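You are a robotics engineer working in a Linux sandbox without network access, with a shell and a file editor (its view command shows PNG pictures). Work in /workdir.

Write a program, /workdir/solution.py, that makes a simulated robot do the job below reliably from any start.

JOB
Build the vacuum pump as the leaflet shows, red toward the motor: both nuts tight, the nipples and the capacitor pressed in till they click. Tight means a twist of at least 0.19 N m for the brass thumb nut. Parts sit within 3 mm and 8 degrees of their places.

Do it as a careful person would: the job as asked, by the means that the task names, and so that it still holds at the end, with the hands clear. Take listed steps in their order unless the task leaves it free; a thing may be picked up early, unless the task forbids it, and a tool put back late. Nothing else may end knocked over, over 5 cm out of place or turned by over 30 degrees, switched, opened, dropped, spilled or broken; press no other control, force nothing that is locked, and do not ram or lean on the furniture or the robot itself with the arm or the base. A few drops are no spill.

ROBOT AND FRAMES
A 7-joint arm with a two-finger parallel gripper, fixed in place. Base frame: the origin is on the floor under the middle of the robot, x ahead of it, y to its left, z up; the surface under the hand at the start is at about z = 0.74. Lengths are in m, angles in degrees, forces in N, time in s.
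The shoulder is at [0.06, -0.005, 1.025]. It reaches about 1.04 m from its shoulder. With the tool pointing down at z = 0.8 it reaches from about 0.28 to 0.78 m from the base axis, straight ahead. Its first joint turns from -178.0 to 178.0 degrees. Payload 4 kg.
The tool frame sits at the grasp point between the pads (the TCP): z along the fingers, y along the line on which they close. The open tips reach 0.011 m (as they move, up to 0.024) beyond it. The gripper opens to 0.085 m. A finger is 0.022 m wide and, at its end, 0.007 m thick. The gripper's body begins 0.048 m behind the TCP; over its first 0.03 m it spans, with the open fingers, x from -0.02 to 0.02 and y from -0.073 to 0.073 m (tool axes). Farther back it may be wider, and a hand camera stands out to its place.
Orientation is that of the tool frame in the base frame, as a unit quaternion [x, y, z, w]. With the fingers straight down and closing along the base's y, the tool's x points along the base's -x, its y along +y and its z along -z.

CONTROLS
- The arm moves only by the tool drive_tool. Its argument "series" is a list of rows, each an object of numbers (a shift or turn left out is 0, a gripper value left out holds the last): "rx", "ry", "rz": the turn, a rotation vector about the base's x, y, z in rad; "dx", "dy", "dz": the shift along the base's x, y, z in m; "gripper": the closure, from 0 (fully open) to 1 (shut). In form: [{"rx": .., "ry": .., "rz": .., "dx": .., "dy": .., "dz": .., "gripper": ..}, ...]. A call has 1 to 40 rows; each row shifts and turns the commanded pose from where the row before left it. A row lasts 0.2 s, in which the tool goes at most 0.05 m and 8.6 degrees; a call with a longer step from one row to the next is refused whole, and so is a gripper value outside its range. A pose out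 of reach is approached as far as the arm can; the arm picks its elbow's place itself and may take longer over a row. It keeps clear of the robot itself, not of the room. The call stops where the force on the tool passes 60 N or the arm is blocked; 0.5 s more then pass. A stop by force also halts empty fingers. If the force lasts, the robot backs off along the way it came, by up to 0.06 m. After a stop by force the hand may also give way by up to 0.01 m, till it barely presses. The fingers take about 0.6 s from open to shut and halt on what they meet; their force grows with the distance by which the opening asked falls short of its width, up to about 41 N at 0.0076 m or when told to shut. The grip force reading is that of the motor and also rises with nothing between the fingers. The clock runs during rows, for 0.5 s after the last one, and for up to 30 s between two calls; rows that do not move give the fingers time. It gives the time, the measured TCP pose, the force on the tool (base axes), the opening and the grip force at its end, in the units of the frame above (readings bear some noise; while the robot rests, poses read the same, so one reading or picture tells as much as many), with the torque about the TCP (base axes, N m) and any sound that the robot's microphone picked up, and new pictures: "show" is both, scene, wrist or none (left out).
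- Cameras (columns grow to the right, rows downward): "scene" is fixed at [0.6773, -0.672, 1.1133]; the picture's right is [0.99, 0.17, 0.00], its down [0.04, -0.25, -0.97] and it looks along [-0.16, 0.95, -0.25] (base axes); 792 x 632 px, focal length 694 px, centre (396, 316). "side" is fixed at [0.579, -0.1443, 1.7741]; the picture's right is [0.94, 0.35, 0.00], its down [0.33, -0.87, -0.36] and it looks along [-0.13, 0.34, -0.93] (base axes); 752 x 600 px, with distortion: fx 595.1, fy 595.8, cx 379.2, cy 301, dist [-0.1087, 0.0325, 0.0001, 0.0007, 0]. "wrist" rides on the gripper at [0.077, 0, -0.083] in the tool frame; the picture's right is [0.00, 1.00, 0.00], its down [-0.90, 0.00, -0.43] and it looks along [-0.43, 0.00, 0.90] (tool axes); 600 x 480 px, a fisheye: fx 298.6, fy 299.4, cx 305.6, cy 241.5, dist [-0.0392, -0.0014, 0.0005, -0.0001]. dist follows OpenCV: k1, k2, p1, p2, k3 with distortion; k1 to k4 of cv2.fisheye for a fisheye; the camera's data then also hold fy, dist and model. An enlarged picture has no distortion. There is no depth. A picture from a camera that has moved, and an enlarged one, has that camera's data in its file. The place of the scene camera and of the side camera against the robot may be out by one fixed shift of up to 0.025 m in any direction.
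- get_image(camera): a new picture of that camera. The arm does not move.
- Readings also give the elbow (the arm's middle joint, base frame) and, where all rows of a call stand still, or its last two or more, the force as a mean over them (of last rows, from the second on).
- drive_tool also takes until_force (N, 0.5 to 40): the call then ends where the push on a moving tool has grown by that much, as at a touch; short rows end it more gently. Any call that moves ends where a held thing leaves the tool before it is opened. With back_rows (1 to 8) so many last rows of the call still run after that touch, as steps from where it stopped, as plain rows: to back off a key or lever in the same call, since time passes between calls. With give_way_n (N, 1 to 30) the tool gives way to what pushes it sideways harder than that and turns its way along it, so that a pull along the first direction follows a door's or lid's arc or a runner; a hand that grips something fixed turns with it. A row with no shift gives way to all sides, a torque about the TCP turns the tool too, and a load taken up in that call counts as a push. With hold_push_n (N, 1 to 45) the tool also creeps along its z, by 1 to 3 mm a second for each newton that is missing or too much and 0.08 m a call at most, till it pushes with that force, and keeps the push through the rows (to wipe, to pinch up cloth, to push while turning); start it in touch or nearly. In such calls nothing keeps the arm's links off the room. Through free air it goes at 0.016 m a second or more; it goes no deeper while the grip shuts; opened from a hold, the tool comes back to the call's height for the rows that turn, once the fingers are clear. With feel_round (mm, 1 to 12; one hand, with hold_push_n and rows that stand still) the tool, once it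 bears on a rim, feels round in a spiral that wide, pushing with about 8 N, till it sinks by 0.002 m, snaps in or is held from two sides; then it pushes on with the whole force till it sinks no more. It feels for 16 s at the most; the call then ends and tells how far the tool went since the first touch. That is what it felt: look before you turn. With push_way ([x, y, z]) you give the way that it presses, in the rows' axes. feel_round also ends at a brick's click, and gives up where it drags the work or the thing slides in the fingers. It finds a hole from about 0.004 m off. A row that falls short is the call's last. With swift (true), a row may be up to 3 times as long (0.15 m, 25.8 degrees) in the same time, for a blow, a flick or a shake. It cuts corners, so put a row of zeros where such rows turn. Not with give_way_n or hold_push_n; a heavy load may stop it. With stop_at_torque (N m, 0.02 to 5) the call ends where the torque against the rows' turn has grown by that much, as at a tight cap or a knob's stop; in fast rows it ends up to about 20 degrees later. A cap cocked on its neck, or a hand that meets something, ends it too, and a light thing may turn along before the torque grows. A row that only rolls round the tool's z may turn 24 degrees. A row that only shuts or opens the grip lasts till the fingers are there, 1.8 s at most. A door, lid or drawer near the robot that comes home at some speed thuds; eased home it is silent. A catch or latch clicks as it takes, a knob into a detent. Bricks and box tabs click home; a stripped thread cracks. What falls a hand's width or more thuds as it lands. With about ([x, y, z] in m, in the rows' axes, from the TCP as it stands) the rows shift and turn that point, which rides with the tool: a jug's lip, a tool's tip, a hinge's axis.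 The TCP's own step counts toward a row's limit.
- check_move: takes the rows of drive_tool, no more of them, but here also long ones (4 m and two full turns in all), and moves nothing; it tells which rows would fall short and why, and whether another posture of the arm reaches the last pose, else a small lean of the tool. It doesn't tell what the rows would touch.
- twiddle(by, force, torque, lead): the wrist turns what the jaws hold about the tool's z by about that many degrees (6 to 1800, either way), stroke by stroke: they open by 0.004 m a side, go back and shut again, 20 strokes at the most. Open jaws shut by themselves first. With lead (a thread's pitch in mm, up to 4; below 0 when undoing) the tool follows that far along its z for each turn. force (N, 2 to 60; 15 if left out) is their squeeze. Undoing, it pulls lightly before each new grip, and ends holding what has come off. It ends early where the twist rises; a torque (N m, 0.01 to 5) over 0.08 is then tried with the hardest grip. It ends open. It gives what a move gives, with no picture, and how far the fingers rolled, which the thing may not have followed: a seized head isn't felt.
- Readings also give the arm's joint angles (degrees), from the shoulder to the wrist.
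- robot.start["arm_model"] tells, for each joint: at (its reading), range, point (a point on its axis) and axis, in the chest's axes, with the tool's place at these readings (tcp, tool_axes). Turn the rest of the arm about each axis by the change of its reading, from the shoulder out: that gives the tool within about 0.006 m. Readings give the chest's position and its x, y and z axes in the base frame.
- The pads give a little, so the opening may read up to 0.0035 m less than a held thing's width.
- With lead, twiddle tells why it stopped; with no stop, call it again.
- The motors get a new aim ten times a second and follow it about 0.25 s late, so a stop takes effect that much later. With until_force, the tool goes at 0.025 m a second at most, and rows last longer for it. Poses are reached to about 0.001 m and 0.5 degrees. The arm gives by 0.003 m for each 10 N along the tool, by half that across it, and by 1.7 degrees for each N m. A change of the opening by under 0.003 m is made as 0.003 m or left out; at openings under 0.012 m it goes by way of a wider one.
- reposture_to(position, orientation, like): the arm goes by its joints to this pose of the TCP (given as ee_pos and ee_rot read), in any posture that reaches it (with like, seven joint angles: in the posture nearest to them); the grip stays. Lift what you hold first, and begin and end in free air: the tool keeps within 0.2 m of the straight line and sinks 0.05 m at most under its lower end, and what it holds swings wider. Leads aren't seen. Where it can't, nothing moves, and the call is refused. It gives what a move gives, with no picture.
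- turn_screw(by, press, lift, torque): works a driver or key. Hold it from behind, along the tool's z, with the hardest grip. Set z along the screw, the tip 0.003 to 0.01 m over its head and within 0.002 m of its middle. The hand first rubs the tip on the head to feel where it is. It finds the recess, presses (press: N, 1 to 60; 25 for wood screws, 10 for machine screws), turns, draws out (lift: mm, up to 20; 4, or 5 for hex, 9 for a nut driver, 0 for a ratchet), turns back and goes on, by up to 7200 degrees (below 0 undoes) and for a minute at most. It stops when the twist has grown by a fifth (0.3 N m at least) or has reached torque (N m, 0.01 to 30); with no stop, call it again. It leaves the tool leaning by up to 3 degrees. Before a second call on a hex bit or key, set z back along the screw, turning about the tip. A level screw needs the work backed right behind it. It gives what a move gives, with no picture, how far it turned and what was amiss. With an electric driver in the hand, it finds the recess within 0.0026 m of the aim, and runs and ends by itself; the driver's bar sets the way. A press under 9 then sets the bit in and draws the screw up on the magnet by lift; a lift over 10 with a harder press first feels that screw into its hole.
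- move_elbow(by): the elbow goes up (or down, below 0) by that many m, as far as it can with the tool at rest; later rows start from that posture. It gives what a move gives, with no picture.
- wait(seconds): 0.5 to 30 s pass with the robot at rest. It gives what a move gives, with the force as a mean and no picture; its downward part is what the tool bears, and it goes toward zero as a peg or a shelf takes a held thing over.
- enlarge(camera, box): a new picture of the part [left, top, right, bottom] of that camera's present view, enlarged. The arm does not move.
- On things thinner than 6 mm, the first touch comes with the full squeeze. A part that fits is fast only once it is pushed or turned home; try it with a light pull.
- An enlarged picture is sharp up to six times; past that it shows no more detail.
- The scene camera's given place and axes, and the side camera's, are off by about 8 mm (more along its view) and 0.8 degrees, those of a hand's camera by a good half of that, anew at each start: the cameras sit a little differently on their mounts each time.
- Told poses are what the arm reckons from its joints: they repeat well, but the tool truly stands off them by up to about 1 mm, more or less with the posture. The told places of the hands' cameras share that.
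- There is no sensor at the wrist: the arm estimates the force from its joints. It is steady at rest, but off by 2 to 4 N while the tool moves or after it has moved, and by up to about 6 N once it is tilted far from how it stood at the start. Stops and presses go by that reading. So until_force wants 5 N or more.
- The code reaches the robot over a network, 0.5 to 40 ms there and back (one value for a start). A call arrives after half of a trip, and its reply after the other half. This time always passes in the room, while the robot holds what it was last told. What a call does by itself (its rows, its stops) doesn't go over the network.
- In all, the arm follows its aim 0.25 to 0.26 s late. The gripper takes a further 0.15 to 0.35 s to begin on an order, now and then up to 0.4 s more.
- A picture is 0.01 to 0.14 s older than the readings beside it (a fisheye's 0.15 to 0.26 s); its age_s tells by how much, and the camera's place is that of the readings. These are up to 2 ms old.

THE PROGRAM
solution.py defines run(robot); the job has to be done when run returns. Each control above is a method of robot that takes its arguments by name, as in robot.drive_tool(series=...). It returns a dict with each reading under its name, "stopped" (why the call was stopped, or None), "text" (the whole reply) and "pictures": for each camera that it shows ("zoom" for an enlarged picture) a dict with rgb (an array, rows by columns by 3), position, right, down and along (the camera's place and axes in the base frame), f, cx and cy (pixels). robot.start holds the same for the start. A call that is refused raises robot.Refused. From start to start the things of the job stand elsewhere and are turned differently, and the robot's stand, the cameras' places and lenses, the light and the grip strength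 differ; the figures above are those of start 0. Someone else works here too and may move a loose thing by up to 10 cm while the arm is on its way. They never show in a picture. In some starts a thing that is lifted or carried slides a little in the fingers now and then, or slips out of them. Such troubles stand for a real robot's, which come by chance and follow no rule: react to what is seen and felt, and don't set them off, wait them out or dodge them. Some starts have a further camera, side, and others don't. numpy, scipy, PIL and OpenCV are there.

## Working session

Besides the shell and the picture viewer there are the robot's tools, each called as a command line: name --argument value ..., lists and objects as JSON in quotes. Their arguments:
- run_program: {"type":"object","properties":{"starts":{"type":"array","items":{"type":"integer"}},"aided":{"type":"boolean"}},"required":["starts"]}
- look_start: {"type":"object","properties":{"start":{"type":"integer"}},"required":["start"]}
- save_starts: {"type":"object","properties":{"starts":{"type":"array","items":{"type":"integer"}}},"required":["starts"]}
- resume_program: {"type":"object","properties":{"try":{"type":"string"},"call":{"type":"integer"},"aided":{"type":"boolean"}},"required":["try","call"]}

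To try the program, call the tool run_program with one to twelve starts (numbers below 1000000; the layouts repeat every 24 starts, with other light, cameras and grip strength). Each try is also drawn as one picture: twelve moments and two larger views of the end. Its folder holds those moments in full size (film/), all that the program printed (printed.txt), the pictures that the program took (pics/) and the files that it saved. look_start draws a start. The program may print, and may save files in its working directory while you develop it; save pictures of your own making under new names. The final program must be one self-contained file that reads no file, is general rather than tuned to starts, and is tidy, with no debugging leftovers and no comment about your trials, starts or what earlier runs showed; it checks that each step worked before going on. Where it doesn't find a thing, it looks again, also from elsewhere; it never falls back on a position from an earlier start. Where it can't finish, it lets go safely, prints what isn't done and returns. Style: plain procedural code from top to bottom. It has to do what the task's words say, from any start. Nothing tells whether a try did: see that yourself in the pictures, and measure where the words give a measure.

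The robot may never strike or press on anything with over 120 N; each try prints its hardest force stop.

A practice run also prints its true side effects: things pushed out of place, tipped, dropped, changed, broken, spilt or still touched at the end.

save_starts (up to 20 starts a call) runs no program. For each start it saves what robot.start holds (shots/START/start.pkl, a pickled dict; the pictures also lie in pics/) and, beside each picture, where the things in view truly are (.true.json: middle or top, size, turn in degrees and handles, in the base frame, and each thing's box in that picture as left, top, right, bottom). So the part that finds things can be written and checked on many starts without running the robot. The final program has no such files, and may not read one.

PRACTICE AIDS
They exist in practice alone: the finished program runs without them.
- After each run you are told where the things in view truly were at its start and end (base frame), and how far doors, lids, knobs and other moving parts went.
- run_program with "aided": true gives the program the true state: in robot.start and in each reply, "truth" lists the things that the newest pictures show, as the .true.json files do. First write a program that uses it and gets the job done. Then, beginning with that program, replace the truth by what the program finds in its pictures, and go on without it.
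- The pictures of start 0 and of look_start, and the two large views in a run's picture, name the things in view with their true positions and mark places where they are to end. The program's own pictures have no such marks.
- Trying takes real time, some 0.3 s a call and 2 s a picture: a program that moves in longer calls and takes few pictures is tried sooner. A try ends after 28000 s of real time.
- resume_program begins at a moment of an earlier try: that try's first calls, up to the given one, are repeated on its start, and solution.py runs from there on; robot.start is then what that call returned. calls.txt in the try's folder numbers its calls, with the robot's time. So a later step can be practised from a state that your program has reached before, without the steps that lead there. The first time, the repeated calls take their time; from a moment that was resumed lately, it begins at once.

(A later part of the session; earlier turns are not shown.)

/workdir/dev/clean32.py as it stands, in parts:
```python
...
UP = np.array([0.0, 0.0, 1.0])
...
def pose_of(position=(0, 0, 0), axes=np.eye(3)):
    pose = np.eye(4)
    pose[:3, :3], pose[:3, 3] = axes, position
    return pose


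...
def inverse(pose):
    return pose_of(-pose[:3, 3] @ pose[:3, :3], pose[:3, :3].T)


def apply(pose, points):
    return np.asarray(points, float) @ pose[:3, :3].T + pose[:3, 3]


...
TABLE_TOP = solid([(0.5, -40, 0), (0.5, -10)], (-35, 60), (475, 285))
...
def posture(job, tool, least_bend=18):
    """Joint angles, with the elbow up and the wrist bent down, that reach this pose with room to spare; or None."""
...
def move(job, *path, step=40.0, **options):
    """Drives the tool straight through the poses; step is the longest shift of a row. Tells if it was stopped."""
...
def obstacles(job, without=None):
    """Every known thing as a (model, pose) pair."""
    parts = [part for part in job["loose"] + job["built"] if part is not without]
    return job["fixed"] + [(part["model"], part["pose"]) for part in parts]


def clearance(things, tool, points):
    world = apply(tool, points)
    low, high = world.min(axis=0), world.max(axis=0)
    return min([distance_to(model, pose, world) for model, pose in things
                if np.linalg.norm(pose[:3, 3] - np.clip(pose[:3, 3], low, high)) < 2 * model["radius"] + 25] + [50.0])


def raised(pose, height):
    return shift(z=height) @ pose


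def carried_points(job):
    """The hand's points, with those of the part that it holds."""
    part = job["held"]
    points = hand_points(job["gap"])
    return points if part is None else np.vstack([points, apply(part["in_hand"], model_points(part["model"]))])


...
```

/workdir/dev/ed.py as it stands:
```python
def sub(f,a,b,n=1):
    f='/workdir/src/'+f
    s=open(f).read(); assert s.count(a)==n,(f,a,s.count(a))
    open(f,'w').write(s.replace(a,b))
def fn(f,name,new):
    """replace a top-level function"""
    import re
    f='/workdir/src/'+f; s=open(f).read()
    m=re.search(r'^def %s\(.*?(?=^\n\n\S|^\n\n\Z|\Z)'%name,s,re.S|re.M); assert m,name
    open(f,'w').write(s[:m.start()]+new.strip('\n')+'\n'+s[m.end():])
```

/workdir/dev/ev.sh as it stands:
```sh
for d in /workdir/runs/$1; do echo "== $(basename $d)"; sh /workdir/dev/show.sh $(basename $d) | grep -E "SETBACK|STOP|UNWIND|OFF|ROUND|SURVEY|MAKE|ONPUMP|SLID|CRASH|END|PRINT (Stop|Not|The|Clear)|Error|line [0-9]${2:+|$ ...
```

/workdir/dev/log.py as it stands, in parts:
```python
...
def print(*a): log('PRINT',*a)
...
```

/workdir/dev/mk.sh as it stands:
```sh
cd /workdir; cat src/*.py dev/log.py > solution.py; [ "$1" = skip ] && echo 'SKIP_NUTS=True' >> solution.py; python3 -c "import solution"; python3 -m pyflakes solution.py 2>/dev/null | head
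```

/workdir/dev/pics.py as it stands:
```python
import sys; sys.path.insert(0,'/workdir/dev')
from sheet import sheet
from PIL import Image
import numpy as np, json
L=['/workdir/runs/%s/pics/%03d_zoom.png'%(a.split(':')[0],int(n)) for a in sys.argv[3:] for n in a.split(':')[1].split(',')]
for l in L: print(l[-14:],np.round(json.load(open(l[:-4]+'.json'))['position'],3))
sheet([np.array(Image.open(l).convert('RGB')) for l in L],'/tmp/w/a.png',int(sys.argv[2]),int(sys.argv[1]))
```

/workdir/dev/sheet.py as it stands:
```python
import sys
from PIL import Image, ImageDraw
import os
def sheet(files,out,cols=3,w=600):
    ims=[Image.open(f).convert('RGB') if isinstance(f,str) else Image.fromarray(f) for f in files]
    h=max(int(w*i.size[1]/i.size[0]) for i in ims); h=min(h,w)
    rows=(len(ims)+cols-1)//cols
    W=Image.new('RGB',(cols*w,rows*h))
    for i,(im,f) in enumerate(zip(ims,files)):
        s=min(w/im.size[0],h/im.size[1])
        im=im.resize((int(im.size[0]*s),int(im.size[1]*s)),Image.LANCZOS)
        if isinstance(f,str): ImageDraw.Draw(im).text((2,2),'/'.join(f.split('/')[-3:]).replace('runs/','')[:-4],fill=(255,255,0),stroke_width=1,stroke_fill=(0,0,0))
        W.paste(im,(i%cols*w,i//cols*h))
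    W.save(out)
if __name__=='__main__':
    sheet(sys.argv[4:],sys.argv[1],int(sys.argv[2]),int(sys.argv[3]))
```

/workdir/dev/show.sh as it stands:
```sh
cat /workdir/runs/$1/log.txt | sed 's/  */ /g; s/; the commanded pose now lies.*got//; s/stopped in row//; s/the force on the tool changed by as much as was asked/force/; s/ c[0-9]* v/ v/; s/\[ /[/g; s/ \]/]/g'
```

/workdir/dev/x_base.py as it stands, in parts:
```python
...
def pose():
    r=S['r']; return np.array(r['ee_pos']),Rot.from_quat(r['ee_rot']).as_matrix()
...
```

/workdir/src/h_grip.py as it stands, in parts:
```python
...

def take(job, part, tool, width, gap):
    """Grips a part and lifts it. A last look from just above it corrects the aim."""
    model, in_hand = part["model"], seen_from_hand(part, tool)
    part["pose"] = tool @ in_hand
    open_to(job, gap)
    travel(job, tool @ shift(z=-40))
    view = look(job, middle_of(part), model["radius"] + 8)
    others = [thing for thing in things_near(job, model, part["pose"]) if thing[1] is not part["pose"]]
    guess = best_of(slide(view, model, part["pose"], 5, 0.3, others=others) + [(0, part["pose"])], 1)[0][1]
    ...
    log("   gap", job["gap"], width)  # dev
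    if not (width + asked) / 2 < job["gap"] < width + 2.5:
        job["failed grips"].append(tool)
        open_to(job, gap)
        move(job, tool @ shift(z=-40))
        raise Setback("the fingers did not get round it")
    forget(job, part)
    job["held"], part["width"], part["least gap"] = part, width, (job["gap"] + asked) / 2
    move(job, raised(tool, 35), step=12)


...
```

View /tmp/w/a.png

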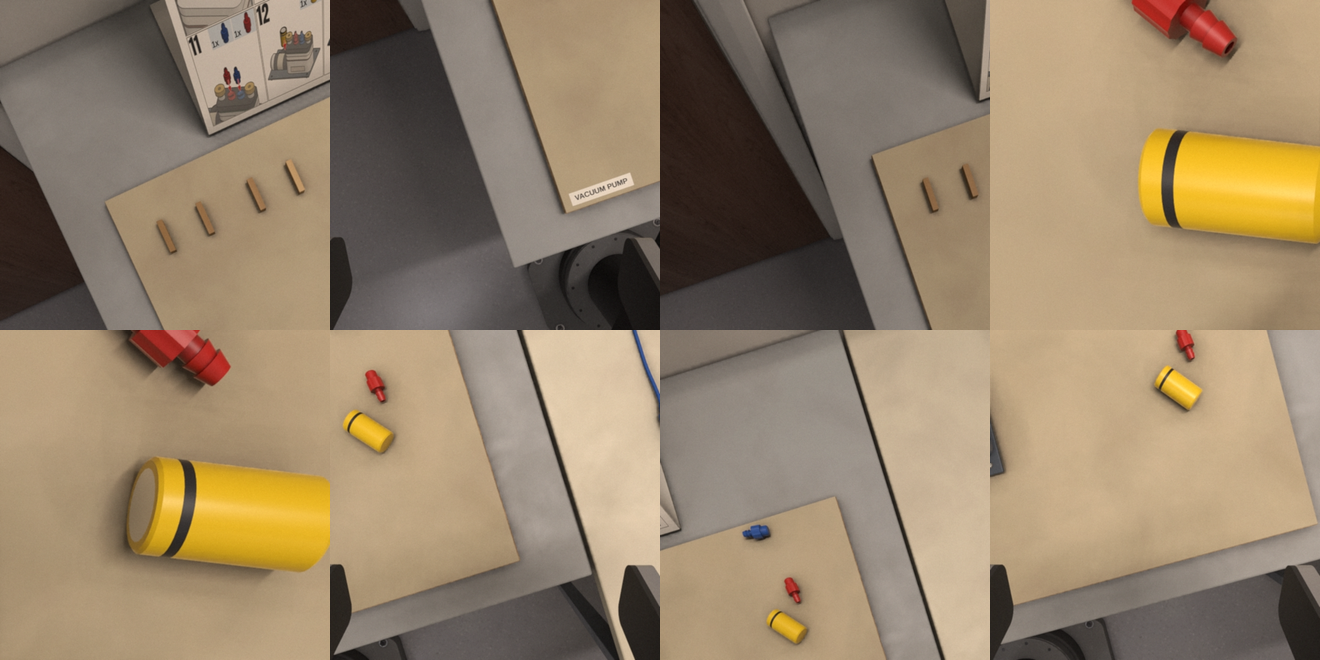

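```bash
cd /workdir && ls runs/032_start22/pics/*.png | sed 's/.*\///; s/_zoom.png//' | sort -n | sed -n '100,118p' | tr '\n' ' '; ls runs/032_start22/pics/*.png | sed 's/.*\///; s/_zoom.png//' | sort -n | sed -n '1,12p' | tr '\n' ' '; grep enlarge runs/032_start22/calls.txt | cut -d' ' -f1 | sed -n '1,9p;97,115p' | tr '\n' ' '
```

```text
391 395 403 404 411 412 425 426 429 432 436 446 450 455 456 460 463 467 470 000_scene.png 000_side.png 000_wrist.png 004 008 012 015 019 023 026 031 036 3 6 9 12 15 18 21 25 29 353 357 364 365 372 373 383 384 387 390 394 404 408 412 413 417 420 424 427 
```

```bash
cd /workdir && python3 dev/pics.py 330 4 032_start22:429,436,446,450
```

```text
s/429_zoom.png [0.443 0.048 0.97 ]
s/436_zoom.png [0.462 0.12  0.902]
s/446_zoom.png [ 0.418 -0.002  1.1  ]
s/450_zoom.png [0.338 0.222 1.092]
```

View /tmp/w/a.png

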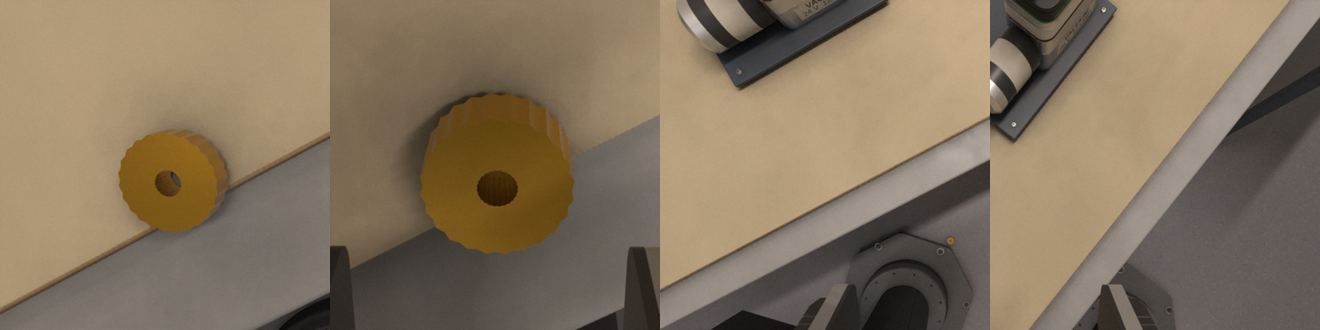

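```bash
cd /workdir && cat > /tmp/e.py <<'E'
exec(open('/workdir/dev/ed.py').read())
sub('h_grip.py','''    move(job, raised(tool, 35), step=12)
''','''    lift_off(job, tool)
''')
sub('h_grip.py','''def take(job, part, tool, width, gap):''','''def lift_off(job, tool):
    """Lifts the part that was gripped at this pose. From near the table's edge it goes inward too, if there is room."""
    points, inner = carried_points(job), TABLE_TOP["core"] - 120
    place = apply(inverse(job["pump"]), tool[:3, 3])[:2] - TABLE_TOP["at"]
    way = job["pump"][:3, :2] @ (np.clip(place, -inner, inner) - place) + 28 * UP
    free = raised(tool, 7 + max(0, job["pump"][2, 3] - apply(tool, points)[:, 2].min()))
    room = min(clearance(obstacles(job), pose_of(share * way) @ free, points) for share in np.linspace(0.15, 1, 6))
    if room < 6 or posture(job, pose_of(way) @ free) is None:
        way = 28 * UP
    move(job, free, pose_of(way) @ free, step=12)


def take(job, part, tool, width, gap):''')
E
python3 /tmp/e.py; python3 dev/clean.py; python3 -c "import solution"; du -sh runs; df -h /workdir | tail -1
```

```text
unused top: ['run']
1913 lines; longest 120 ; over 125: []
4.1G	runs
/dev/vda        252G  5.6G   76G   7% /
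```

run_program --starts '[118,112,109,119,99,97]'

```text
start 118: the program ran to its end; ended at 1360 s after 676 calls; force stops 0; side effects: none; picture: runs/033_start118/film.png
truly, at the start (base frame, m): piston middle [0.422, 0.173, 0.759], turned -71.0 degrees; diaphragm middle [0.352, 0.563, 0.757], turned 76.0 degrees; chamber plate middle [0.317, 0.26, 0.756], turned 46.0 degrees; valve plate middle [0.199, 0.311, 0.755], turned 80.0 degrees; red valve middle [0.46, 0.139, 0.757], turned 91.0 degrees; blue valve middle [0.351, 0.208, 0.757], turned 179.0 degrees; pump gasket middle [0.455, 0.373, 0.759], turned -45.0 degrees; pump head middle [0.71, -0.102, 0.76], turned -133.0 degrees; steel collar middle [0.811, -0.071, 0.754], turned 138.0 degrees; steel collar middle [0.631, -0.132, 0.754], turned -129.0 degrees; brass thumb nut middle [0.387, 0.101, 0.757], turned 59.0 degrees; brass thumb nut middle [0.66, -0.028, 0.757], turned 81.0 degrees; red hose nipple middle [0.786, 0.003, 0.758], turned 52.0 degrees; blue hose nipple middle [0.831, 0.083, 0.758], turned -54.0 degrees; motor capacitor middle [0.741, -0.013, 0.762], turned -133.0 degrees; pump body middle [0.551, 0.207, 0.809], turned -45.0 degrees
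truly, at the end (base frame, m): piston middle [0.565, 0.172, 0.797], turned -146.0 degrees; diaphragm middle [0.565, 0.171, 0.813], turned -45.0 degrees; chamber plate middle [0.565, 0.172, 0.815], turned -45.0 degrees; valve plate middle [0.566, 0.171, 0.826], turned -45.0 degrees; red valve middle [0.557, 0.18, 0.832], turned 33.0 degrees; blue valve middle [0.574, 0.162, 0.832], turned 104.0 degrees; pump gasket middle [0.565, 0.171, 0.832], turned -45.0 degrees; pump head middle [0.566, 0.172, 0.844], turned -45.0 degrees; steel collar middle [0.592, 0.144, 0.851], turned 92.0 degrees; steel collar middle [0.538, 0.2, 0.851], turned -158.0 degrees; brass thumb nut middle [0.593, 0.144, 0.862], turned -62.0 degrees; brass thumb nut middle [0.538, 0.199, 0.862], turned -22.0 degrees; red hose nipple middle [0.557, 0.18, 0.863], turned -121.0 degrees; blue hose nipple middle [0.574, 0.163, 0.863], turned -149.0 degrees; motor capacitor middle [0.543, 0.268, 0.785], turned -101.0 degrees; pump body middle [0.551, 0.207, 0.809], turned -45.0 degrees
truly, parts that move: door lever turns from 0 (shut) to 40 (open) degrees: -0 at the start, -0 to -0 on the way, -0 at the end
chamber plate: it is no longer where it was
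The pump is built.

start 112: the program ran to its end; ended at 1431 s after 739 calls; force stops 0; side effects: none; picture: runs/033_start112/film.png
truly, at the start (base frame, m): piston middle [0.443, 0.222, 0.759], turned -128.0 degrees; diaphragm middle [0.531, 0.372, 0.762], turned -126.0 degrees; chamber plate middle [0.293, 0.38, 0.756], turned -91.0 degrees; valve plate middle [0.325, 0.243, 0.755], turned -45.0 degrees; red valve middle [0.414, 0.189, 0.757], turned 101.0 degrees; blue valve middle [0.462, 0.137, 0.757], turned 45.0 degrees; pump gasket middle [0.489, 0.336, 0.759], turned -43.0 degrees; pump head middle [0.769, 0.021, 0.76], turned -157.0 degrees; steel collar middle [0.669, 0.27, 0.754], turned -109.0 degrees; steel collar middle [0.677, -0.132, 0.754], turned 60.0 degrees; brass thumb nut middle [0.411, 0.052, 0.752], turned -7.0 degrees; brass thumb nut middle [0.704, -0.079, 0.757], turned 50.0 degrees; red hose nipple middle [0.74, -0.137, 0.758], turned 124.0 degrees; blue hose nipple middle [0.747, -0.186, 0.758], turned 86.0 degrees; motor capacitor middle [0.636, -0.103, 0.762], turned 15.0 degrees
truly, at the end (base frame, m): piston middle [0.601, 0.136, 0.797], turned 156.0 degrees; diaphragm middle [0.601, 0.137, 0.813], turned -45.0 degrees; chamber plate middle [0.601, 0.137, 0.815], turned 134.0 degrees; valve plate middle [0.601, 0.136, 0.826], turned -45.0 degrees; red valve middle [0.592, 0.145, 0.832], turned 26.0 degrees; blue valve middle [0.61, 0.128, 0.832], turned -14.0 degrees; pump gasket middle [0.601, 0.137, 0.832], turned -45.0 degrees; pump head middle [0.6, 0.137, 0.844], turned -45.0 degrees; steel collar middle [0.573, 0.165, 0.851], turned -156.0 degrees; steel collar middle [0.628, 0.109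, 0.851], turned 12.0 degrees; brass thumb nut middle [0.628, 0.109, 0.862], turned -159.0 degrees; brass thumb nut middle [0.573, 0.164, 0.862], turned -34.0 degrees; red hose nipple middle [0.591, 0.146, 0.863], turned -154.0 degrees; blue hose nipple middle [0.609, 0.128, 0.863], turned -155.0 degrees; motor capacitor middle [0.578, 0.233, 0.785], turned -12.0 degrees; pump body middle [0.587, 0.172, 0.809], turned -45.0 degrees
nut: it slipped out of the fingers
capacitor: it slipped out of the fingers
The pump is built.

start 109: the program ran to its end; ended at 1357 s after 718 calls; force stops 1, the hardest at 60 N; side effects: none; picture: runs/033_start109/film.png
truly, at the start (base frame, m): piston middle [0.426, 0.252, 0.759], turned 109.0 degrees; diaphragm middle [0.155, 0.421, 0.757], turned -63.0 degrees; chamber plate middle [0.223, 0.523, 0.756], turned -128.0 degrees; valve plate middle [0.474, 0.14, 0.755], turned 13.0 degrees; red valve middle [0.378, 0.33, 0.757], turned 26.0 degrees; blue valve middle [0.334, 0.31, 0.757], turned -38.0 degrees; pump gasket middle [0.42, 0.479, 0.759], turned -45.0 degrees; pump head middle [0.699, 0.207, 0.76], turned -45.0 degrees; steel collar middle [0.37, 0.155, 0.748], turned 125.0 degrees; steel collar middle [0.772, 0.161, 0.754], turned -179.0 degrees; brass thumb nut middle [0.783, -0.004, 0.747], turned 116.0 degrees; brass thumb nut middle [0.646, -0.054, 0.757], turned -114.0 degrees; red hose nipple middle [0.794, 0.096, 0.758], turned -143.0 degrees; blue hose nipple middle [0.75, 0.024, 0.758], turned 28.0 degrees; motor capacitor middle [0.623, 0.018, 0.762], turned 71.0 degrees
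truly, at the end (base frame, m): piston middle [0.53, 0.278, 0.797], turned 34.0 degrees; diaphragm middle [0.529, 0.278, 0.813], turned 135.0 degrees; chamber plate middle [0.53, 0.277, 0.815], turned 135.0 degrees; valve plate middle [0.53, 0.277, 0.826], turned -45.0 degrees; red valve middle [0.521, 0.286, 0.832], turned -64.0 degrees; blue valve middle [0.539, 0.268, 0.832], turned -128.0 degrees; pump gasket middle [0.53, 0.278, 0.832], turned 134.0 degrees; pump head middle [0.53, 0.278, 0.844], turned -45.0 degrees; steel collar middle [0.502, 0.305, 0.851], turned 138.0 degrees; steel collar middle [0.557, 0.25, 0.851], turned 111.0 degrees; brass thumb nut middle [0.557, 0.25, 0.862], turned 56.0 degrees; brass thumb nut middle [0.502, 0.306, 0.862], turned 164.0 degrees; red hose nipple middle [0.521, 0.286, 0.863], turned -122.0 degrees; blue hose nipple middle [0.539, 0.269, 0.863], turned -106.0 degrees; motor capacitor middle [0.507, 0.374, 0.785], turned 92.0 degrees; pump body middle [0.516, 0.313, 0.809], turned -45.0 degrees
valve plate: it slipped out of the fingers
capacitor: it slipped out of the fingers
The pump is built.

start 119: the program ran to its end; ended at 1428 s after 741 calls; force stops 0; side effects: none; picture: runs/033_start119/film.png
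truly, at the start (base frame, m): piston middle [0.507, 0.347, 0.759], turned 89.0 degrees; diaphragm middle [0.361, 0.599, 0.755], turned 140.0 degrees; chamber plate middle [0.292, 0.411, 0.756], turned -175.0 degrees; valve plate middle [0.395, 0.349, 0.755], turned 26.0 degrees; red valve middle [0.528, 0.193, 0.757], turned 70.0 degrees; blue valve middle [0.482, 0.298, 0.757], turned -2.0 degrees; pump gasket middle [0.526, 0.444, 0.759], turned -45.0 degrees; pump head middle [0.853, 0.175, 0.76], turned -37.0 degrees; steel collar middle [0.594, 0.177, 0.754], turned 97.0 degrees; steel collar middle [0.839, 0.003, 0.754], turned 6.0 degrees; brass thumb nut middle [0.624, -0.018, 0.752], turned 1.0 degrees; brass thumb nut middle [0.721, 0.059, 0.757], turned -123.0 degrees; red hose nipple middle [0.722, -0.009, 0.758], turned 139.0 degrees; blue hose nipple middle [0.758, 0.04, 0.758], turned 119.0 degrees; motor capacitor middle [0.782, 0.13, 0.762], turned 98.0 degrees; pump body middle [0.622, 0.278, 0.809], turned -45.0 degrees
truly, at the end (base frame, m): piston middle [0.636, 0.242, 0.797], turned 31.0 degrees; diaphragm middle [0.636, 0.243, 0.813], turned -45.0 degrees; chamber plate middle [0.635, 0.242, 0.815], turned 135.0 degrees; valve plate middle [0.636, 0.242, 0.826], turned -45.0 degrees; red valve middle [0.627, 0.251, 0.832], turned -3.0 degrees; blue valve middle [0.645, 0.233, 0.832], turned -77.0 degrees; pump gasket middle [0.637, 0.243, 0.832], turned -45.0 degrees; pump head middle [0.635, 0.243, 0.844], turned -45.0 degrees; steel collar middle [0.609, 0.27, 0.851], turned 157.0 degrees; steel collar middle [0.663, 0.215, 0.851], turned -55.0 degrees; brass thumb nut middle [0.664, 0.215, 0.862], turned -136.0 degrees; brass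 thumb nut middle [0.609, 0.27, 0.862], turned 128.0 degrees; red hose nipple middle [0.627, 0.252, 0.863], turned 79.0 degrees; blue hose nipple middle [0.644, 0.234, 0.863], turned 101.0 degrees; motor capacitor middle [0.614, 0.339, 0.784], turned -169.0 degrees; pump body middle [0.622, 0.278, 0.809], turned -45.0 degrees
The pump is built.

start 99: the program ran to its end; ended at 1291 s after 649 calls; force stops 0; side effects: none; picture: runs/033_start99/film.png
truly, at the start (base frame, m): piston middle [0.378, 0.299, 0.759], turned 56.0 degrees; diaphragm middle [0.386, 0.494, 0.763], turned -159.0 degrees; chamber plate middle [0.32, 0.6, 0.756], turned 79.0 degrees; valve plate middle [0.272, 0.427, 0.755], turned 126.0 degrees; red valve middle [0.416, 0.14, 0.757], turned 179.0 degrees; blue valve middle [0.397, 0.215, 0.757], turned 40.0 degrees; pump gasket middle [0.42, 0.409, 0.759], turned -45.0 degrees; pump head middle [0.583, 0.01, 0.76], turned 10.0 degrees; steel collar middle [0.45, 0.001, 0.744], turned -143.0 degrees; steel collar middle [0.59, -0.091, 0.754], turned 4.0 degrees; brass thumb nut middle [0.511, 0.09, 0.757], turned -3.0 degrees; brass thumb nut middle [0.651, -0.129, 0.757], turned -62.0 degrees; red hose nipple middle [0.664, -0.072, 0.758], turned 133.0 degrees; blue hose nipple middle [0.715, -0.058, 0.758], turned 122.0 degrees; motor capacitor middle [0.835, 0.058, 0.763], turned -179.0 degrees; pump body middle [0.515, 0.243, 0.809], turned -45.0 degrees
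truly, at the end (base frame, m): piston middle [0.53, 0.207, 0.797], turned -34.0 degrees; diaphragm middle [0.53, 0.208, 0.813], turned 135.0 degrees; chamber plate middle [0.53, 0.207, 0.815], turned -45.0 degrees; valve plate middle [0.529, 0.207, 0.826], turned -45.0 degrees; red valve middle [0.52, 0.215, 0.832], turned 119.0 degrees; blue valve middle [0.538, 0.198, 0.832], turned -33.0 degrees; pump gasket middle [0.529, 0.208, 0.832], turned 135.0 degrees; pump head middle [0.53, 0.207, 0.844], turned -45.0 degrees; steel collar middle [0.502, 0.234, 0.851], turned 144.0 degrees; steel collar middle [0.557, 0.179, 0.851], turned -24.0 degrees; brass thumb nut middle [0.502, 0.235, 0.862], turned -127.0 degrees; brass thumb nut middle [0.557, 0.18, 0.862], turned -159.0 degrees; red hose nipple middle [0.521, 0.216, 0.863], turned -109.0 degrees; blue hose nipple middle [0.539, 0.198, 0.863], turned 170.0 degrees; motor capacitor middle [0.507, 0.303, 0.785], turned -101.0 degrees; pump body middle [0.515, 0.243, 0.809], turned -45.0 degrees
The pump is built.

start 97: the program ran to its end; ended at 1366 s after 724 calls; force stops 0; side effects: none; picture: runs/033_start97/film.png
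truly, at the start (base frame, m): piston middle [0.331, 0.208, 0.759], turned 121.0 degrees; diaphragm middle [0.324, 0.434, 0.763], turned 139.0 degrees; chamber plate middle [0.095, 0.516, 0.756], turned -82.0 degrees; valve plate middle [0.421, 0.153, 0.755], turned 41.0 degrees; red valve middle [0.404, 0.235, 0.757], turned -122.0 degrees; blue valve middle [0.314, 0.324, 0.757], turned -88.0 degrees; pump gasket middle [0.349, 0.48, 0.759], turned -45.0 degrees; pump head middle [0.629, 0.207, 0.76], turned -45.0 degrees; steel collar middle [0.641, -0.08, 0.744], turned -82.0 degrees; steel collar middle [0.61, 0.144, 0.754], turned 0.0 degrees; brass thumb nut middle [0.437, 0.074, 0.757], turned 71.0 degrees; brass thumb nut middle [0.545, 0.104, 0.757], turned 75.0 degrees; red hose nipple middle [0.716, 0.101, 0.758], turned -123.0 degrees; blue hose nipple middle [0.487, -0.002, 0.758], turned -50.0 degrees; motor capacitor middle [0.763, 0.131, 0.763], turned -160.0 degrees; pump body middle [0.445, 0.313, 0.809], turned -45.0 degrees
truly, at the end (base frame, m): piston middle [0.459, 0.278, 0.797], turned 46.0 degrees; diaphragm middle [0.459, 0.278, 0.813], turned -45.0 degrees; chamber plate middle [0.459, 0.278, 0.815], turned 135.0 degrees; valve plate middle [0.459, 0.277, 0.826], turned -45.0 degrees; red valve middle [0.451, 0.285, 0.832], turned 163.0 degrees; blue valve middle [0.468, 0.268, 0.832], turned 147.0 degrees; pump gasket middle [0.459, 0.277, 0.832], turned 135.0 degrees; pump head middle [0.46, 0.278, 0.844], turned -45.0 degrees; steel collar middle [0.487, 0.251, 0.851], turned -97.0 degrees; steel collar middle [0.432, 0.305, 0.851], turned -69.0 degrees; brass thumb nut middle [0.487, 0.25, 0.862], turned -50.0 degrees; brass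 thumb nut middle [0.432, 0.306, 0.862], turned -42.0 degrees; red hose nipple middle [0.451, 0.286, 0.863], turned -154.0 degrees; blue hose nipple middle [0.468, 0.269, 0.863], turned 59.0 degrees; motor capacitor middle [0.437, 0.374, 0.785], turned -12.0 degrees; pump body middle [0.445, 0.313, 0.809], turned -45.0 degrees
blue valve: it slipped out of the fingers
blue nipple: it slipped out of the fingers
blue nipple: it is no longer where it was
The pump is built.
```

View /workdir/runs/033_start109/film.png

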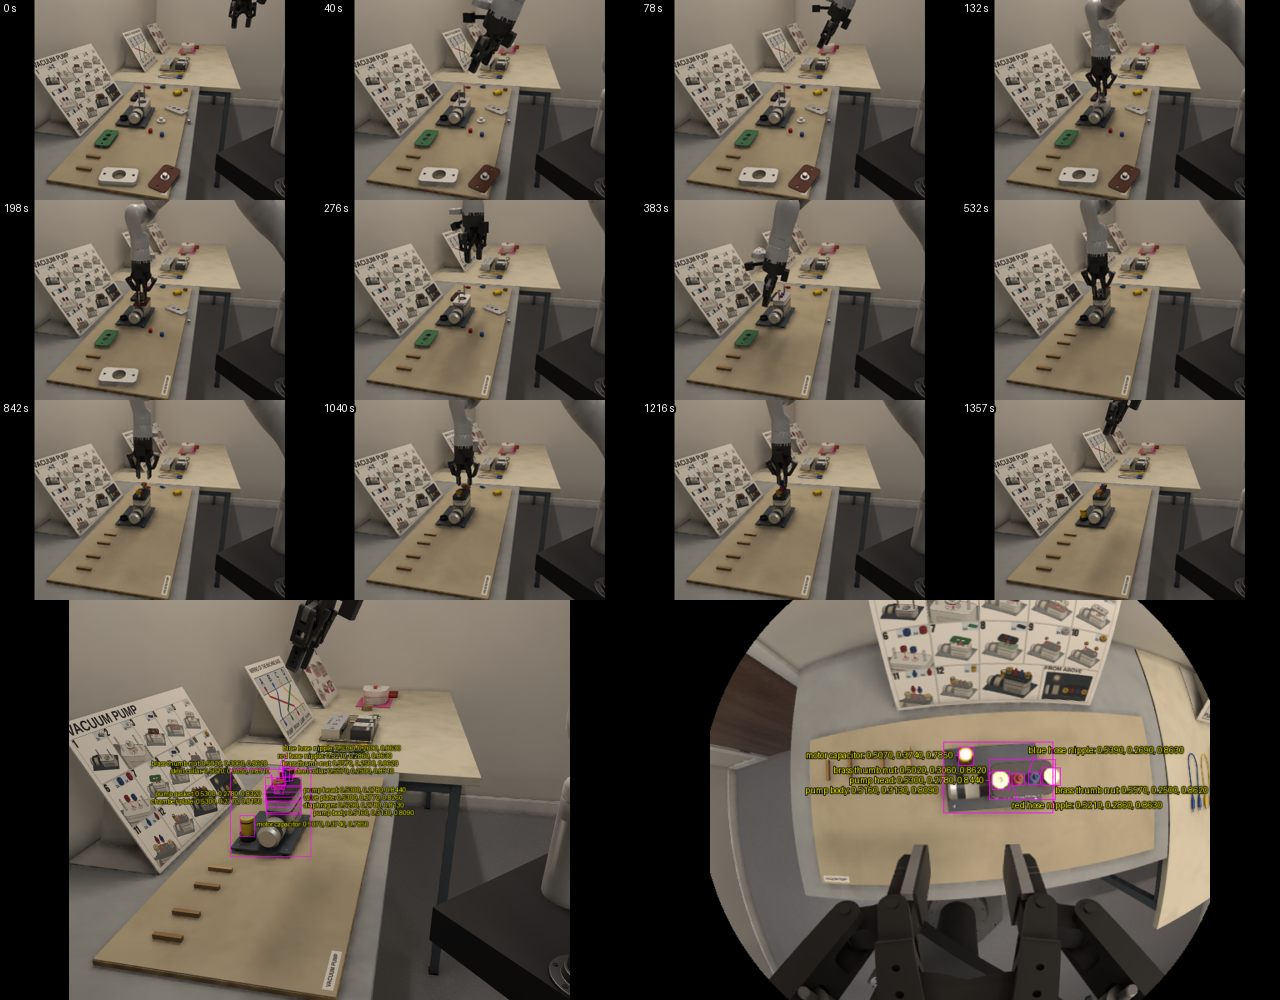

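```bash
cd /workdir && cp solution.py dev/clean33.py && rm -rf src_v33 && cp -r src src_v33; grep -v -E '^[0-9]+ [0-9.]+ s [a-z_]+$' runs/033_start109/calls.txt | head; grep -h "press 53" runs/02*/log.txt | cut -c1-100 | head; grep -h "press 45" runs/02*/log.txt | wc -l;  grep -h "press 24" runs/02*/log.txt | wc -l
```

```text
7
56
```

```bash
cd /workdir && sh dev/mk.sh
```

```text
(no output)
```

run_program --starts '[109]' --aided true

```text
start 109: the program ran to its end; ended at 1356 s after 687 calls; force stops 0; side effects: none; picture: runs/034_start109/film.png
truly, at the start (base frame, m): piston middle [0.426, 0.252, 0.759], turned 109.0 degrees; diaphragm middle [0.155, 0.421, 0.757], turned -63.0 degrees; chamber plate middle [0.223, 0.523, 0.756], turned -128.0 degrees; valve plate middle [0.474, 0.14, 0.755], turned 13.0 degrees; red valve middle [0.378, 0.33, 0.757], turned 26.0 degrees; blue valve middle [0.334, 0.31, 0.757], turned -38.0 degrees; pump gasket middle [0.42, 0.479, 0.759], turned -45.0 degrees; pump head middle [0.699, 0.207, 0.76], turned -45.0 degrees; steel collar middle [0.37, 0.155, 0.748], turned 125.0 degrees; steel collar middle [0.772, 0.161, 0.754], turned -179.0 degrees; brass thumb nut middle [0.783, -0.004, 0.747], turned 116.0 degrees; brass thumb nut middle [0.646, -0.054, 0.757], turned -114.0 degrees; red hose nipple middle [0.794, 0.096, 0.758], turned -143.0 degrees; blue hose nipple middle [0.75, 0.024, 0.758], turned 28.0 degrees; motor capacitor middle [0.623, 0.018, 0.762], turned 71.0 degrees
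truly, at the end (base frame, m): piston middle [0.53, 0.278, 0.797], turned 34.0 degrees; diaphragm middle [0.53, 0.278, 0.813], turned 135.0 degrees; chamber plate middle [0.531, 0.278, 0.815], turned 135.0 degrees; valve plate middle [0.53, 0.277, 0.826], turned -45.0 degrees; red valve middle [0.522, 0.286, 0.832], turned -64.0 degrees; blue valve middle [0.539, 0.268, 0.832], turned -127.0 degrees; pump gasket middle [0.53, 0.278, 0.832], turned 135.0 degrees; pump head middle [0.53, 0.278, 0.844], turned -45.0 degrees; steel collar middle [0.502, 0.305, 0.851], turned 101.0 degrees; steel collar middle [0.558, 0.25, 0.851], turned 110.0 degrees; brass thumb nut middle [0.557, 0.25, 0.862], turned 39.0 degrees; brass thumb nut middle [0.502, 0.306, 0.862], turned 152.0 degrees; red hose nipple middle [0.521, 0.286, 0.863], turned 174.0 degrees; blue hose nipple middle [0.539, 0.269, 0.863], turned -110.0 degrees; motor capacitor middle [0.508, 0.374, 0.784], turned -100.0 degrees; pump body middle [0.516, 0.313, 0.809], turned -45.0 degrees
```

```bash
cd /workdir && cp dev/clean33.py solution.py; W=210 sh dev/ev.sh '034*' 'press [0-9]|twiddle'
```

```text
== 034_start109
[88 v24] SURVEY []
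[152 v31] press 20 79.12 [-6.8 -1.4 20.2] False
[453 v87] SETBACK collar the fingers did not get round it
[673 v112] twiddle 840.0 None -1.94 [-0.1 -0.4 -0.8]
[744 v112] twiddle 1740.0 None -2.84 [-1.5 -0.6 0.1]
[806 v112] STOP it turns too hard, or the strokes slip, at about 0.37 N m | None [0.1 -0.7 -1.2]
[806 v112] twiddle 2132.0 it turns too hard, or the strokes slip, at about 0.37 N m -2.84 [0.1 -0.7 -1.2]
[818 v112] STOP the twist at the wrist rose to the torque asked for | None [-0.2 -0.3 1.2]
[818 v112] twiddle 2134.0 the twist at the wrist rose to the torque asked for -2.74 [-0.2 -0.3 1.2]
[926 v121] twiddle 840.0 None -1.48 [0.5 -0.2 1.]
[998 v121] twiddle 1740.0 None -3.58 [-0.6 -0.2 -0.1]
[1065 v121] STOP the twist at the wrist rose to the torque asked for | None [-0.7 -0.2 -0.4]
[1065 v121] twiddle 2164.0 the twist at the wrist rose to the torque asked for -5.28 [-0.7 -0.2 -0.4]
[1169 v136] press 24 131.82 [-3.4 -4.2 22.] False
[1187 v138] press 34 141.82 [-8.8 -5.2 29.9] True
[1255 v149] press 24 132.32 [-6.3 -3.6 22.1] True
[1331 v160] press 24 64.92 [-5.4 -6.7 23.9] False
[1344 v162] press 34 85.22 [-5. -5.3 32.9] False
[1346 v162] press 45 81.02 [-10.8 -9.7 42.9] True
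[1356 v164] PRINT The pump is built.
[1356 v164] END real 3227
```

```bash
cd /workdir; cmp solution.py dev/clean33.py; for r in 033_start109 034_start109; do tail -24 runs/$r/calls.txt | awk '{if(p)printf "%s:%.1f%s ",$1,$2-p,substr($4,1,1); p=$2}'; echo; done; sh dev/show.sh 034_start109 | tail -12 | cut -c1-120;  grep -h "press 45" runs/02*/log.txt | cut -c1-100
```

```text
696:2.1d 697:1.4d 698:1.5d 699:1.1d 700:2.0d 701:1.2d 702:1.0d 703:1.0w 704:0.0e 705:0.0e 706:3.4d 707:1.3d 708:1.1d 709:1.8d 710:1.4d 711:1.1d 712:1.2d 713:1.1d 714:1.0d 715:1.1w 716:0.0e 717:0.0e 718:5.3d 
665:1.2d 666:1.7d 667:1.5d 668:1.1d 669:1.2d 670:1.1d 671:0.9d 672:1.0w 673:0.0e 674:0.1e 675:3.3d 676:1.5d 677:1.4d 678:1.6d 679:1.5d 680:1.1d 681:1.1d 682:1.3d 683:0.7d 684:1.1w 685:0.0e 686:0.0e 687:4.8d 
[1331 v160] press 24 64.92 [-5.4 -6.7 23.9] False
[1336 v162] pump [0.71, 0.61, 0.28] [0.11 0.29 0.01 0.02 -0.01 -0.16]
[1336 v162] inspect 0.54 0.54 [-0.33 0.12 1.14 -0.12 -0.03 -0.]
[1341 v162] settle [0.26 -0.17 -0.44 -0.06 -0.15 -0.17]
[1343 v162] pressed 5.18 [-0.4 -1.4 1.8] 6.5
[1344 v162] press 34 85.22 [-5. -5.3 32.9] False
[1346 v162] STOP None | snap [-10.8 -9.7 42.9]
[1346 v162] press 45 81.02 [-10.8 -9.7 42.9] True
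[1351 v164] pump [0.75, 0.65, 0.31] [0.09 0.32 0.09 0.02 -0.01 -0.17]
[1351 v164] inspect 0.81 0.81 [-0.38 -0.02 -0.71 -1.63 -0.35 -0.03]
[1356 v164] PRINT The pump is built.
[1356 v164] END real 3227
[674 c61 v116]    press 45 141.0 [-9.  -5.3 45.7] True
[943 c95 v147]    press 45 81.62 [-10.7  -9.4  44.6] True
[799 c71 v131]    press 45 140.97 [-10.4  -5.5  44.6] True
[740 c65 v126]    press 45 141.19 [-10.6  -6.   43.3] True
[784 c81 v126]    press 45 140.94 [-11.3  -5.9  43.5] True
[1224 c69 v136]    press 45 81.38 [-12.3 -10.6  44.9] True
[1159 c70 v130]    press 45 141.05 [-12.8  -8.1  44.6] True
```

```bash
cd /workdir && cat > solution.py <<'E'
def run(robot):
    print('START', robot.start['stopped'], robot.start['ee_pos'], robot.start['ft_force'], robot.start.get('heard'))
E
```

```text
(no output)
```

resume_program --try "033_start109" --call 709

```text
start 109: the program ran to its end; ended at 1345 s after 0 calls; force stops 0; side effects: pump capacitor is still touched; picture: runs/035_start109/film.png
truly, at the start (base frame, m): piston middle [0.426, 0.252, 0.759], turned 109.0 degrees; diaphragm middle [0.155, 0.421, 0.757], turned -63.0 degrees; chamber plate middle [0.223, 0.523, 0.756], turned -128.0 degrees; valve plate middle [0.474, 0.14, 0.755], turned 13.0 degrees; red valve middle [0.378, 0.33, 0.757], turned 26.0 degrees; blue valve middle [0.334, 0.31, 0.757], turned -38.0 degrees; pump gasket middle [0.42, 0.479, 0.759], turned -45.0 degrees; pump head middle [0.699, 0.207, 0.76], turned -45.0 degrees; steel collar middle [0.37, 0.155, 0.748], turned 125.0 degrees; steel collar middle [0.772, 0.161, 0.754], turned -179.0 degrees; brass thumb nut middle [0.783, -0.004, 0.747], turned 116.0 degrees; brass thumb nut middle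 [0.646, -0.054, 0.757], turned -114.0 degrees; red hose nipple middle [0.794, 0.096, 0.758], turned -143.0 degrees; blue hose nipple middle [0.75, 0.024, 0.758], turned 28.0 degrees; motor capacitor middle [0.623, 0.018, 0.762], turned 71.0 degrees
truly, at the end (base frame, m): piston middle [0.53, 0.278, 0.797], turned 34.0 degrees; diaphragm middle [0.529, 0.278, 0.813], turned 135.0 degrees; chamber plate middle [0.53, 0.277, 0.815], turned 135.0 degrees; valve plate middle [0.53, 0.277, 0.826], turned -45.0 degrees; red valve middle [0.521, 0.286, 0.832], turned -64.0 degrees; blue valve middle [0.539, 0.268, 0.832], turned -128.0 degrees; pump gasket middle [0.53, 0.278, 0.832], turned 134.0 degrees; pump head middle [0.53, 0.278, 0.844], turned -45.0 degrees; steel collar middle [0.502, 0.305, 0.851], turned 138.0 degrees; steel collar middle [0.557, 0.25, 0.851], turned 111.0 degrees; brass thumb nut middle [0.557, 0.25, 0.862], turned 56.0 degrees; brass thumb nut middle [0.502, 0.306, 0.862], turned 164.0 degrees; red hose nipple middle [0.521, 0.286, 0.863], turned -122.0 degrees; blue hose nipple middle [0.539, 0.269, 0.863], turned -106.0 degrees; motor capacitor middle [0.507, 0.374, 0.789], turned 92.0 degrees; pump body middle [0.516, 0.313, 0.809], turned -45.0 degrees
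START stopped in row 6: the force on the tool changed by as much as was asked; the commanded pose now lies on the row's line, as far along as the tool got [0.5064, 0.373, 0.8358] [-1.2, -1.2, 0.8] None
```

```bash
cd /workdir && cp dev/clean33.py solution.py
```

```text
(no output)
```

```bash
cd /workdir && cat > solution.py <<'E'
def run(robot):
    for p in (34,):
        r=robot.drive_tool(series=[{}]*5,hold_push_n=p); print(p,r['stopped'], r['ee_pos'], r['ft_force'], r.get('heard'))
E
```

```text
(no output)
```

resume_program --try "033_start109" --call 709

```text
start 109: the program ran to its end; ended at 1347 s after 1 calls; force stops 0; side effects: pump capacitor is still touched; picture: runs/036_start109/film.png
truly, at the start (base frame, m): piston middle [0.426, 0.252, 0.759], turned 109.0 degrees; diaphragm middle [0.155, 0.421, 0.757], turned -63.0 degrees; chamber plate middle [0.223, 0.523, 0.756], turned -128.0 degrees; valve plate middle [0.474, 0.14, 0.755], turned 13.0 degrees; red valve middle [0.378, 0.33, 0.757], turned 26.0 degrees; blue valve middle [0.334, 0.31, 0.757], turned -38.0 degrees; pump gasket middle [0.42, 0.479, 0.759], turned -45.0 degrees; pump head middle [0.699, 0.207, 0.76], turned -45.0 degrees; steel collar middle [0.37, 0.155, 0.748], turned 125.0 degrees; steel collar middle [0.772, 0.161, 0.754], turned -179.0 degrees; brass thumb nut middle [0.783, -0.004, 0.747], turned 116.0 degrees; brass thumb nut middle [0.646, -0.054, 0.757], turned -114.0 degrees; red hose nipple middle [0.794, 0.096, 0.758], turned -143.0 degrees; blue hose nipple middle [0.75, 0.024, 0.758], turned 28.0 degrees; motor capacitor middle [0.623, 0.018, 0.762], turned 71.0 degrees
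truly, at the end (base frame, m): diaphragm middle [0.529, 0.278, 0.813], turned 135.0 degrees; chamber plate middle [0.53, 0.277, 0.815], turned 135.0 degrees; valve plate middle [0.53, 0.277, 0.826], turned -45.0 degrees; pump gasket middle [0.53, 0.278, 0.832], turned 134.0 degrees; pump head middle [0.53, 0.278, 0.844], turned -45.0 degrees; steel collar middle [0.502, 0.305, 0.851], turned 138.0 degrees; steel collar middle [0.557, 0.25, 0.85], turned 111.0 degrees; brass thumb nut middle [0.557, 0.25, 0.862], turned 56.0 degrees; brass thumb nut middle [0.502, 0.306, 0.862], turned 164.0 degrees; red hose nipple middle [0.521, 0.286, 0.863], turned -122.0 degrees; blue hose nipple middle [0.539, 0.269, 0.863], turned -106.0 degrees; motor capacitor middle [0.507, 0.374, 0.784], turned 92.0 degrees; pump body middle [0.516, 0.313, 0.809], turned -45.0 degrees; vacuum pump board middle [0.491, 0.289, 0.749], turned -45.0 degrees; pump leaflet middle [0.714, 0.466, 0.873], turned -46.0 degrees
34 None [0.507, 0.3734, 0.8306] [-7.7, -5.3, 29.5] snap
```

```bash
cd /workdir && sed -i 's/(34,)/(12,22,34,45)/' solution.py
```

```text
(no output)
```

resume_program --try "033_start109" --call 709

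```text
start 109: the program ran to its end; ended at 1351 s after 4 calls; force stops 1, the hardest at 60 N; side effects: pump capacitor is still touched; picture: runs/037_start109/film.png
truly, at the start (base frame, m): piston middle [0.426, 0.252, 0.759], turned 109.0 degrees; diaphragm middle [0.155, 0.421, 0.757], turned -63.0 degrees; chamber plate middle [0.223, 0.523, 0.756], turned -128.0 degrees; valve plate middle [0.474, 0.14, 0.755], turned 13.0 degrees; red valve middle [0.378, 0.33, 0.757], turned 26.0 degrees; blue valve middle [0.334, 0.31, 0.757], turned -38.0 degrees; pump gasket middle [0.42, 0.479, 0.759], turned -45.0 degrees; pump head middle [0.699, 0.207, 0.76], turned -45.0 degrees; steel collar middle [0.37, 0.155, 0.748], turned 125.0 degrees; steel collar middle [0.772, 0.161, 0.754], turned -179.0 degrees; brass thumb nut middle [0.783, -0.004, 0.747], turned 116.0 degrees; brass thumb nut middle [0.646, -0.054, 0.757], turned -114.0 degrees; red hose nipple middle [0.794, 0.096, 0.758], turned -143.0 degrees; blue hose nipple middle [0.75, 0.024, 0.758], turned 28.0 degrees; motor capacitor middle [0.623, 0.018, 0.762], turned 71.0 degrees
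truly, at the end (base frame, m): diaphragm middle [0.529, 0.278, 0.813], turned 135.0 degrees; chamber plate middle [0.53, 0.277, 0.815], turned 135.0 degrees; valve plate middle [0.53, 0.277, 0.826], turned -45.0 degrees; pump gasket middle [0.53, 0.278, 0.832], turned 134.0 degrees; pump head middle [0.53, 0.278, 0.843], turned -45.0 degrees; steel collar middle [0.502, 0.305, 0.85], turned 138.0 degrees; steel collar middle [0.557, 0.25, 0.85], turned 111.0 degrees; brass thumb nut middle [0.557, 0.25, 0.862], turned 56.0 degrees; brass thumb nut middle [0.502, 0.306, 0.862], turned 164.0 degrees; red hose nipple middle [0.521, 0.286, 0.863], turned -122.0 degrees; blue hose nipple middle [0.539, 0.269, 0.863], turned -106.0 degrees; motor capacitor middle [0.508, 0.374, 0.784], turned 92.0 degrees; pump body middle [0.516, 0.313, 0.809], turned -45.0 degrees; vacuum pump board middle [0.491, 0.289, 0.749], turned -45.0 degrees; pump leaflet middle [0.714, 0.466, 0.873], turned -46.0 degrees
12 None [0.5069, 0.3734, 0.8357] [-2.6, -2.5, 11.7] None
22 None [0.5079, 0.3745, 0.8352] [-2.3, -3.5, 21.9] None
34 stopped in row 3: the force on the tool passed its limit at 60 N (the readings are from after the stop); the commanded pose is now the measured one [0.5072, 0.3738, 0.8309] [0.2, -1.0, 1.0] snap
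45 None [0.5079, 0.3743, 0.8305] [-10.7, -10.7, 42.9] None
```

```bash
cd /workdir && cp dev/clean33.py solution.py
```

```text
(no output)
```

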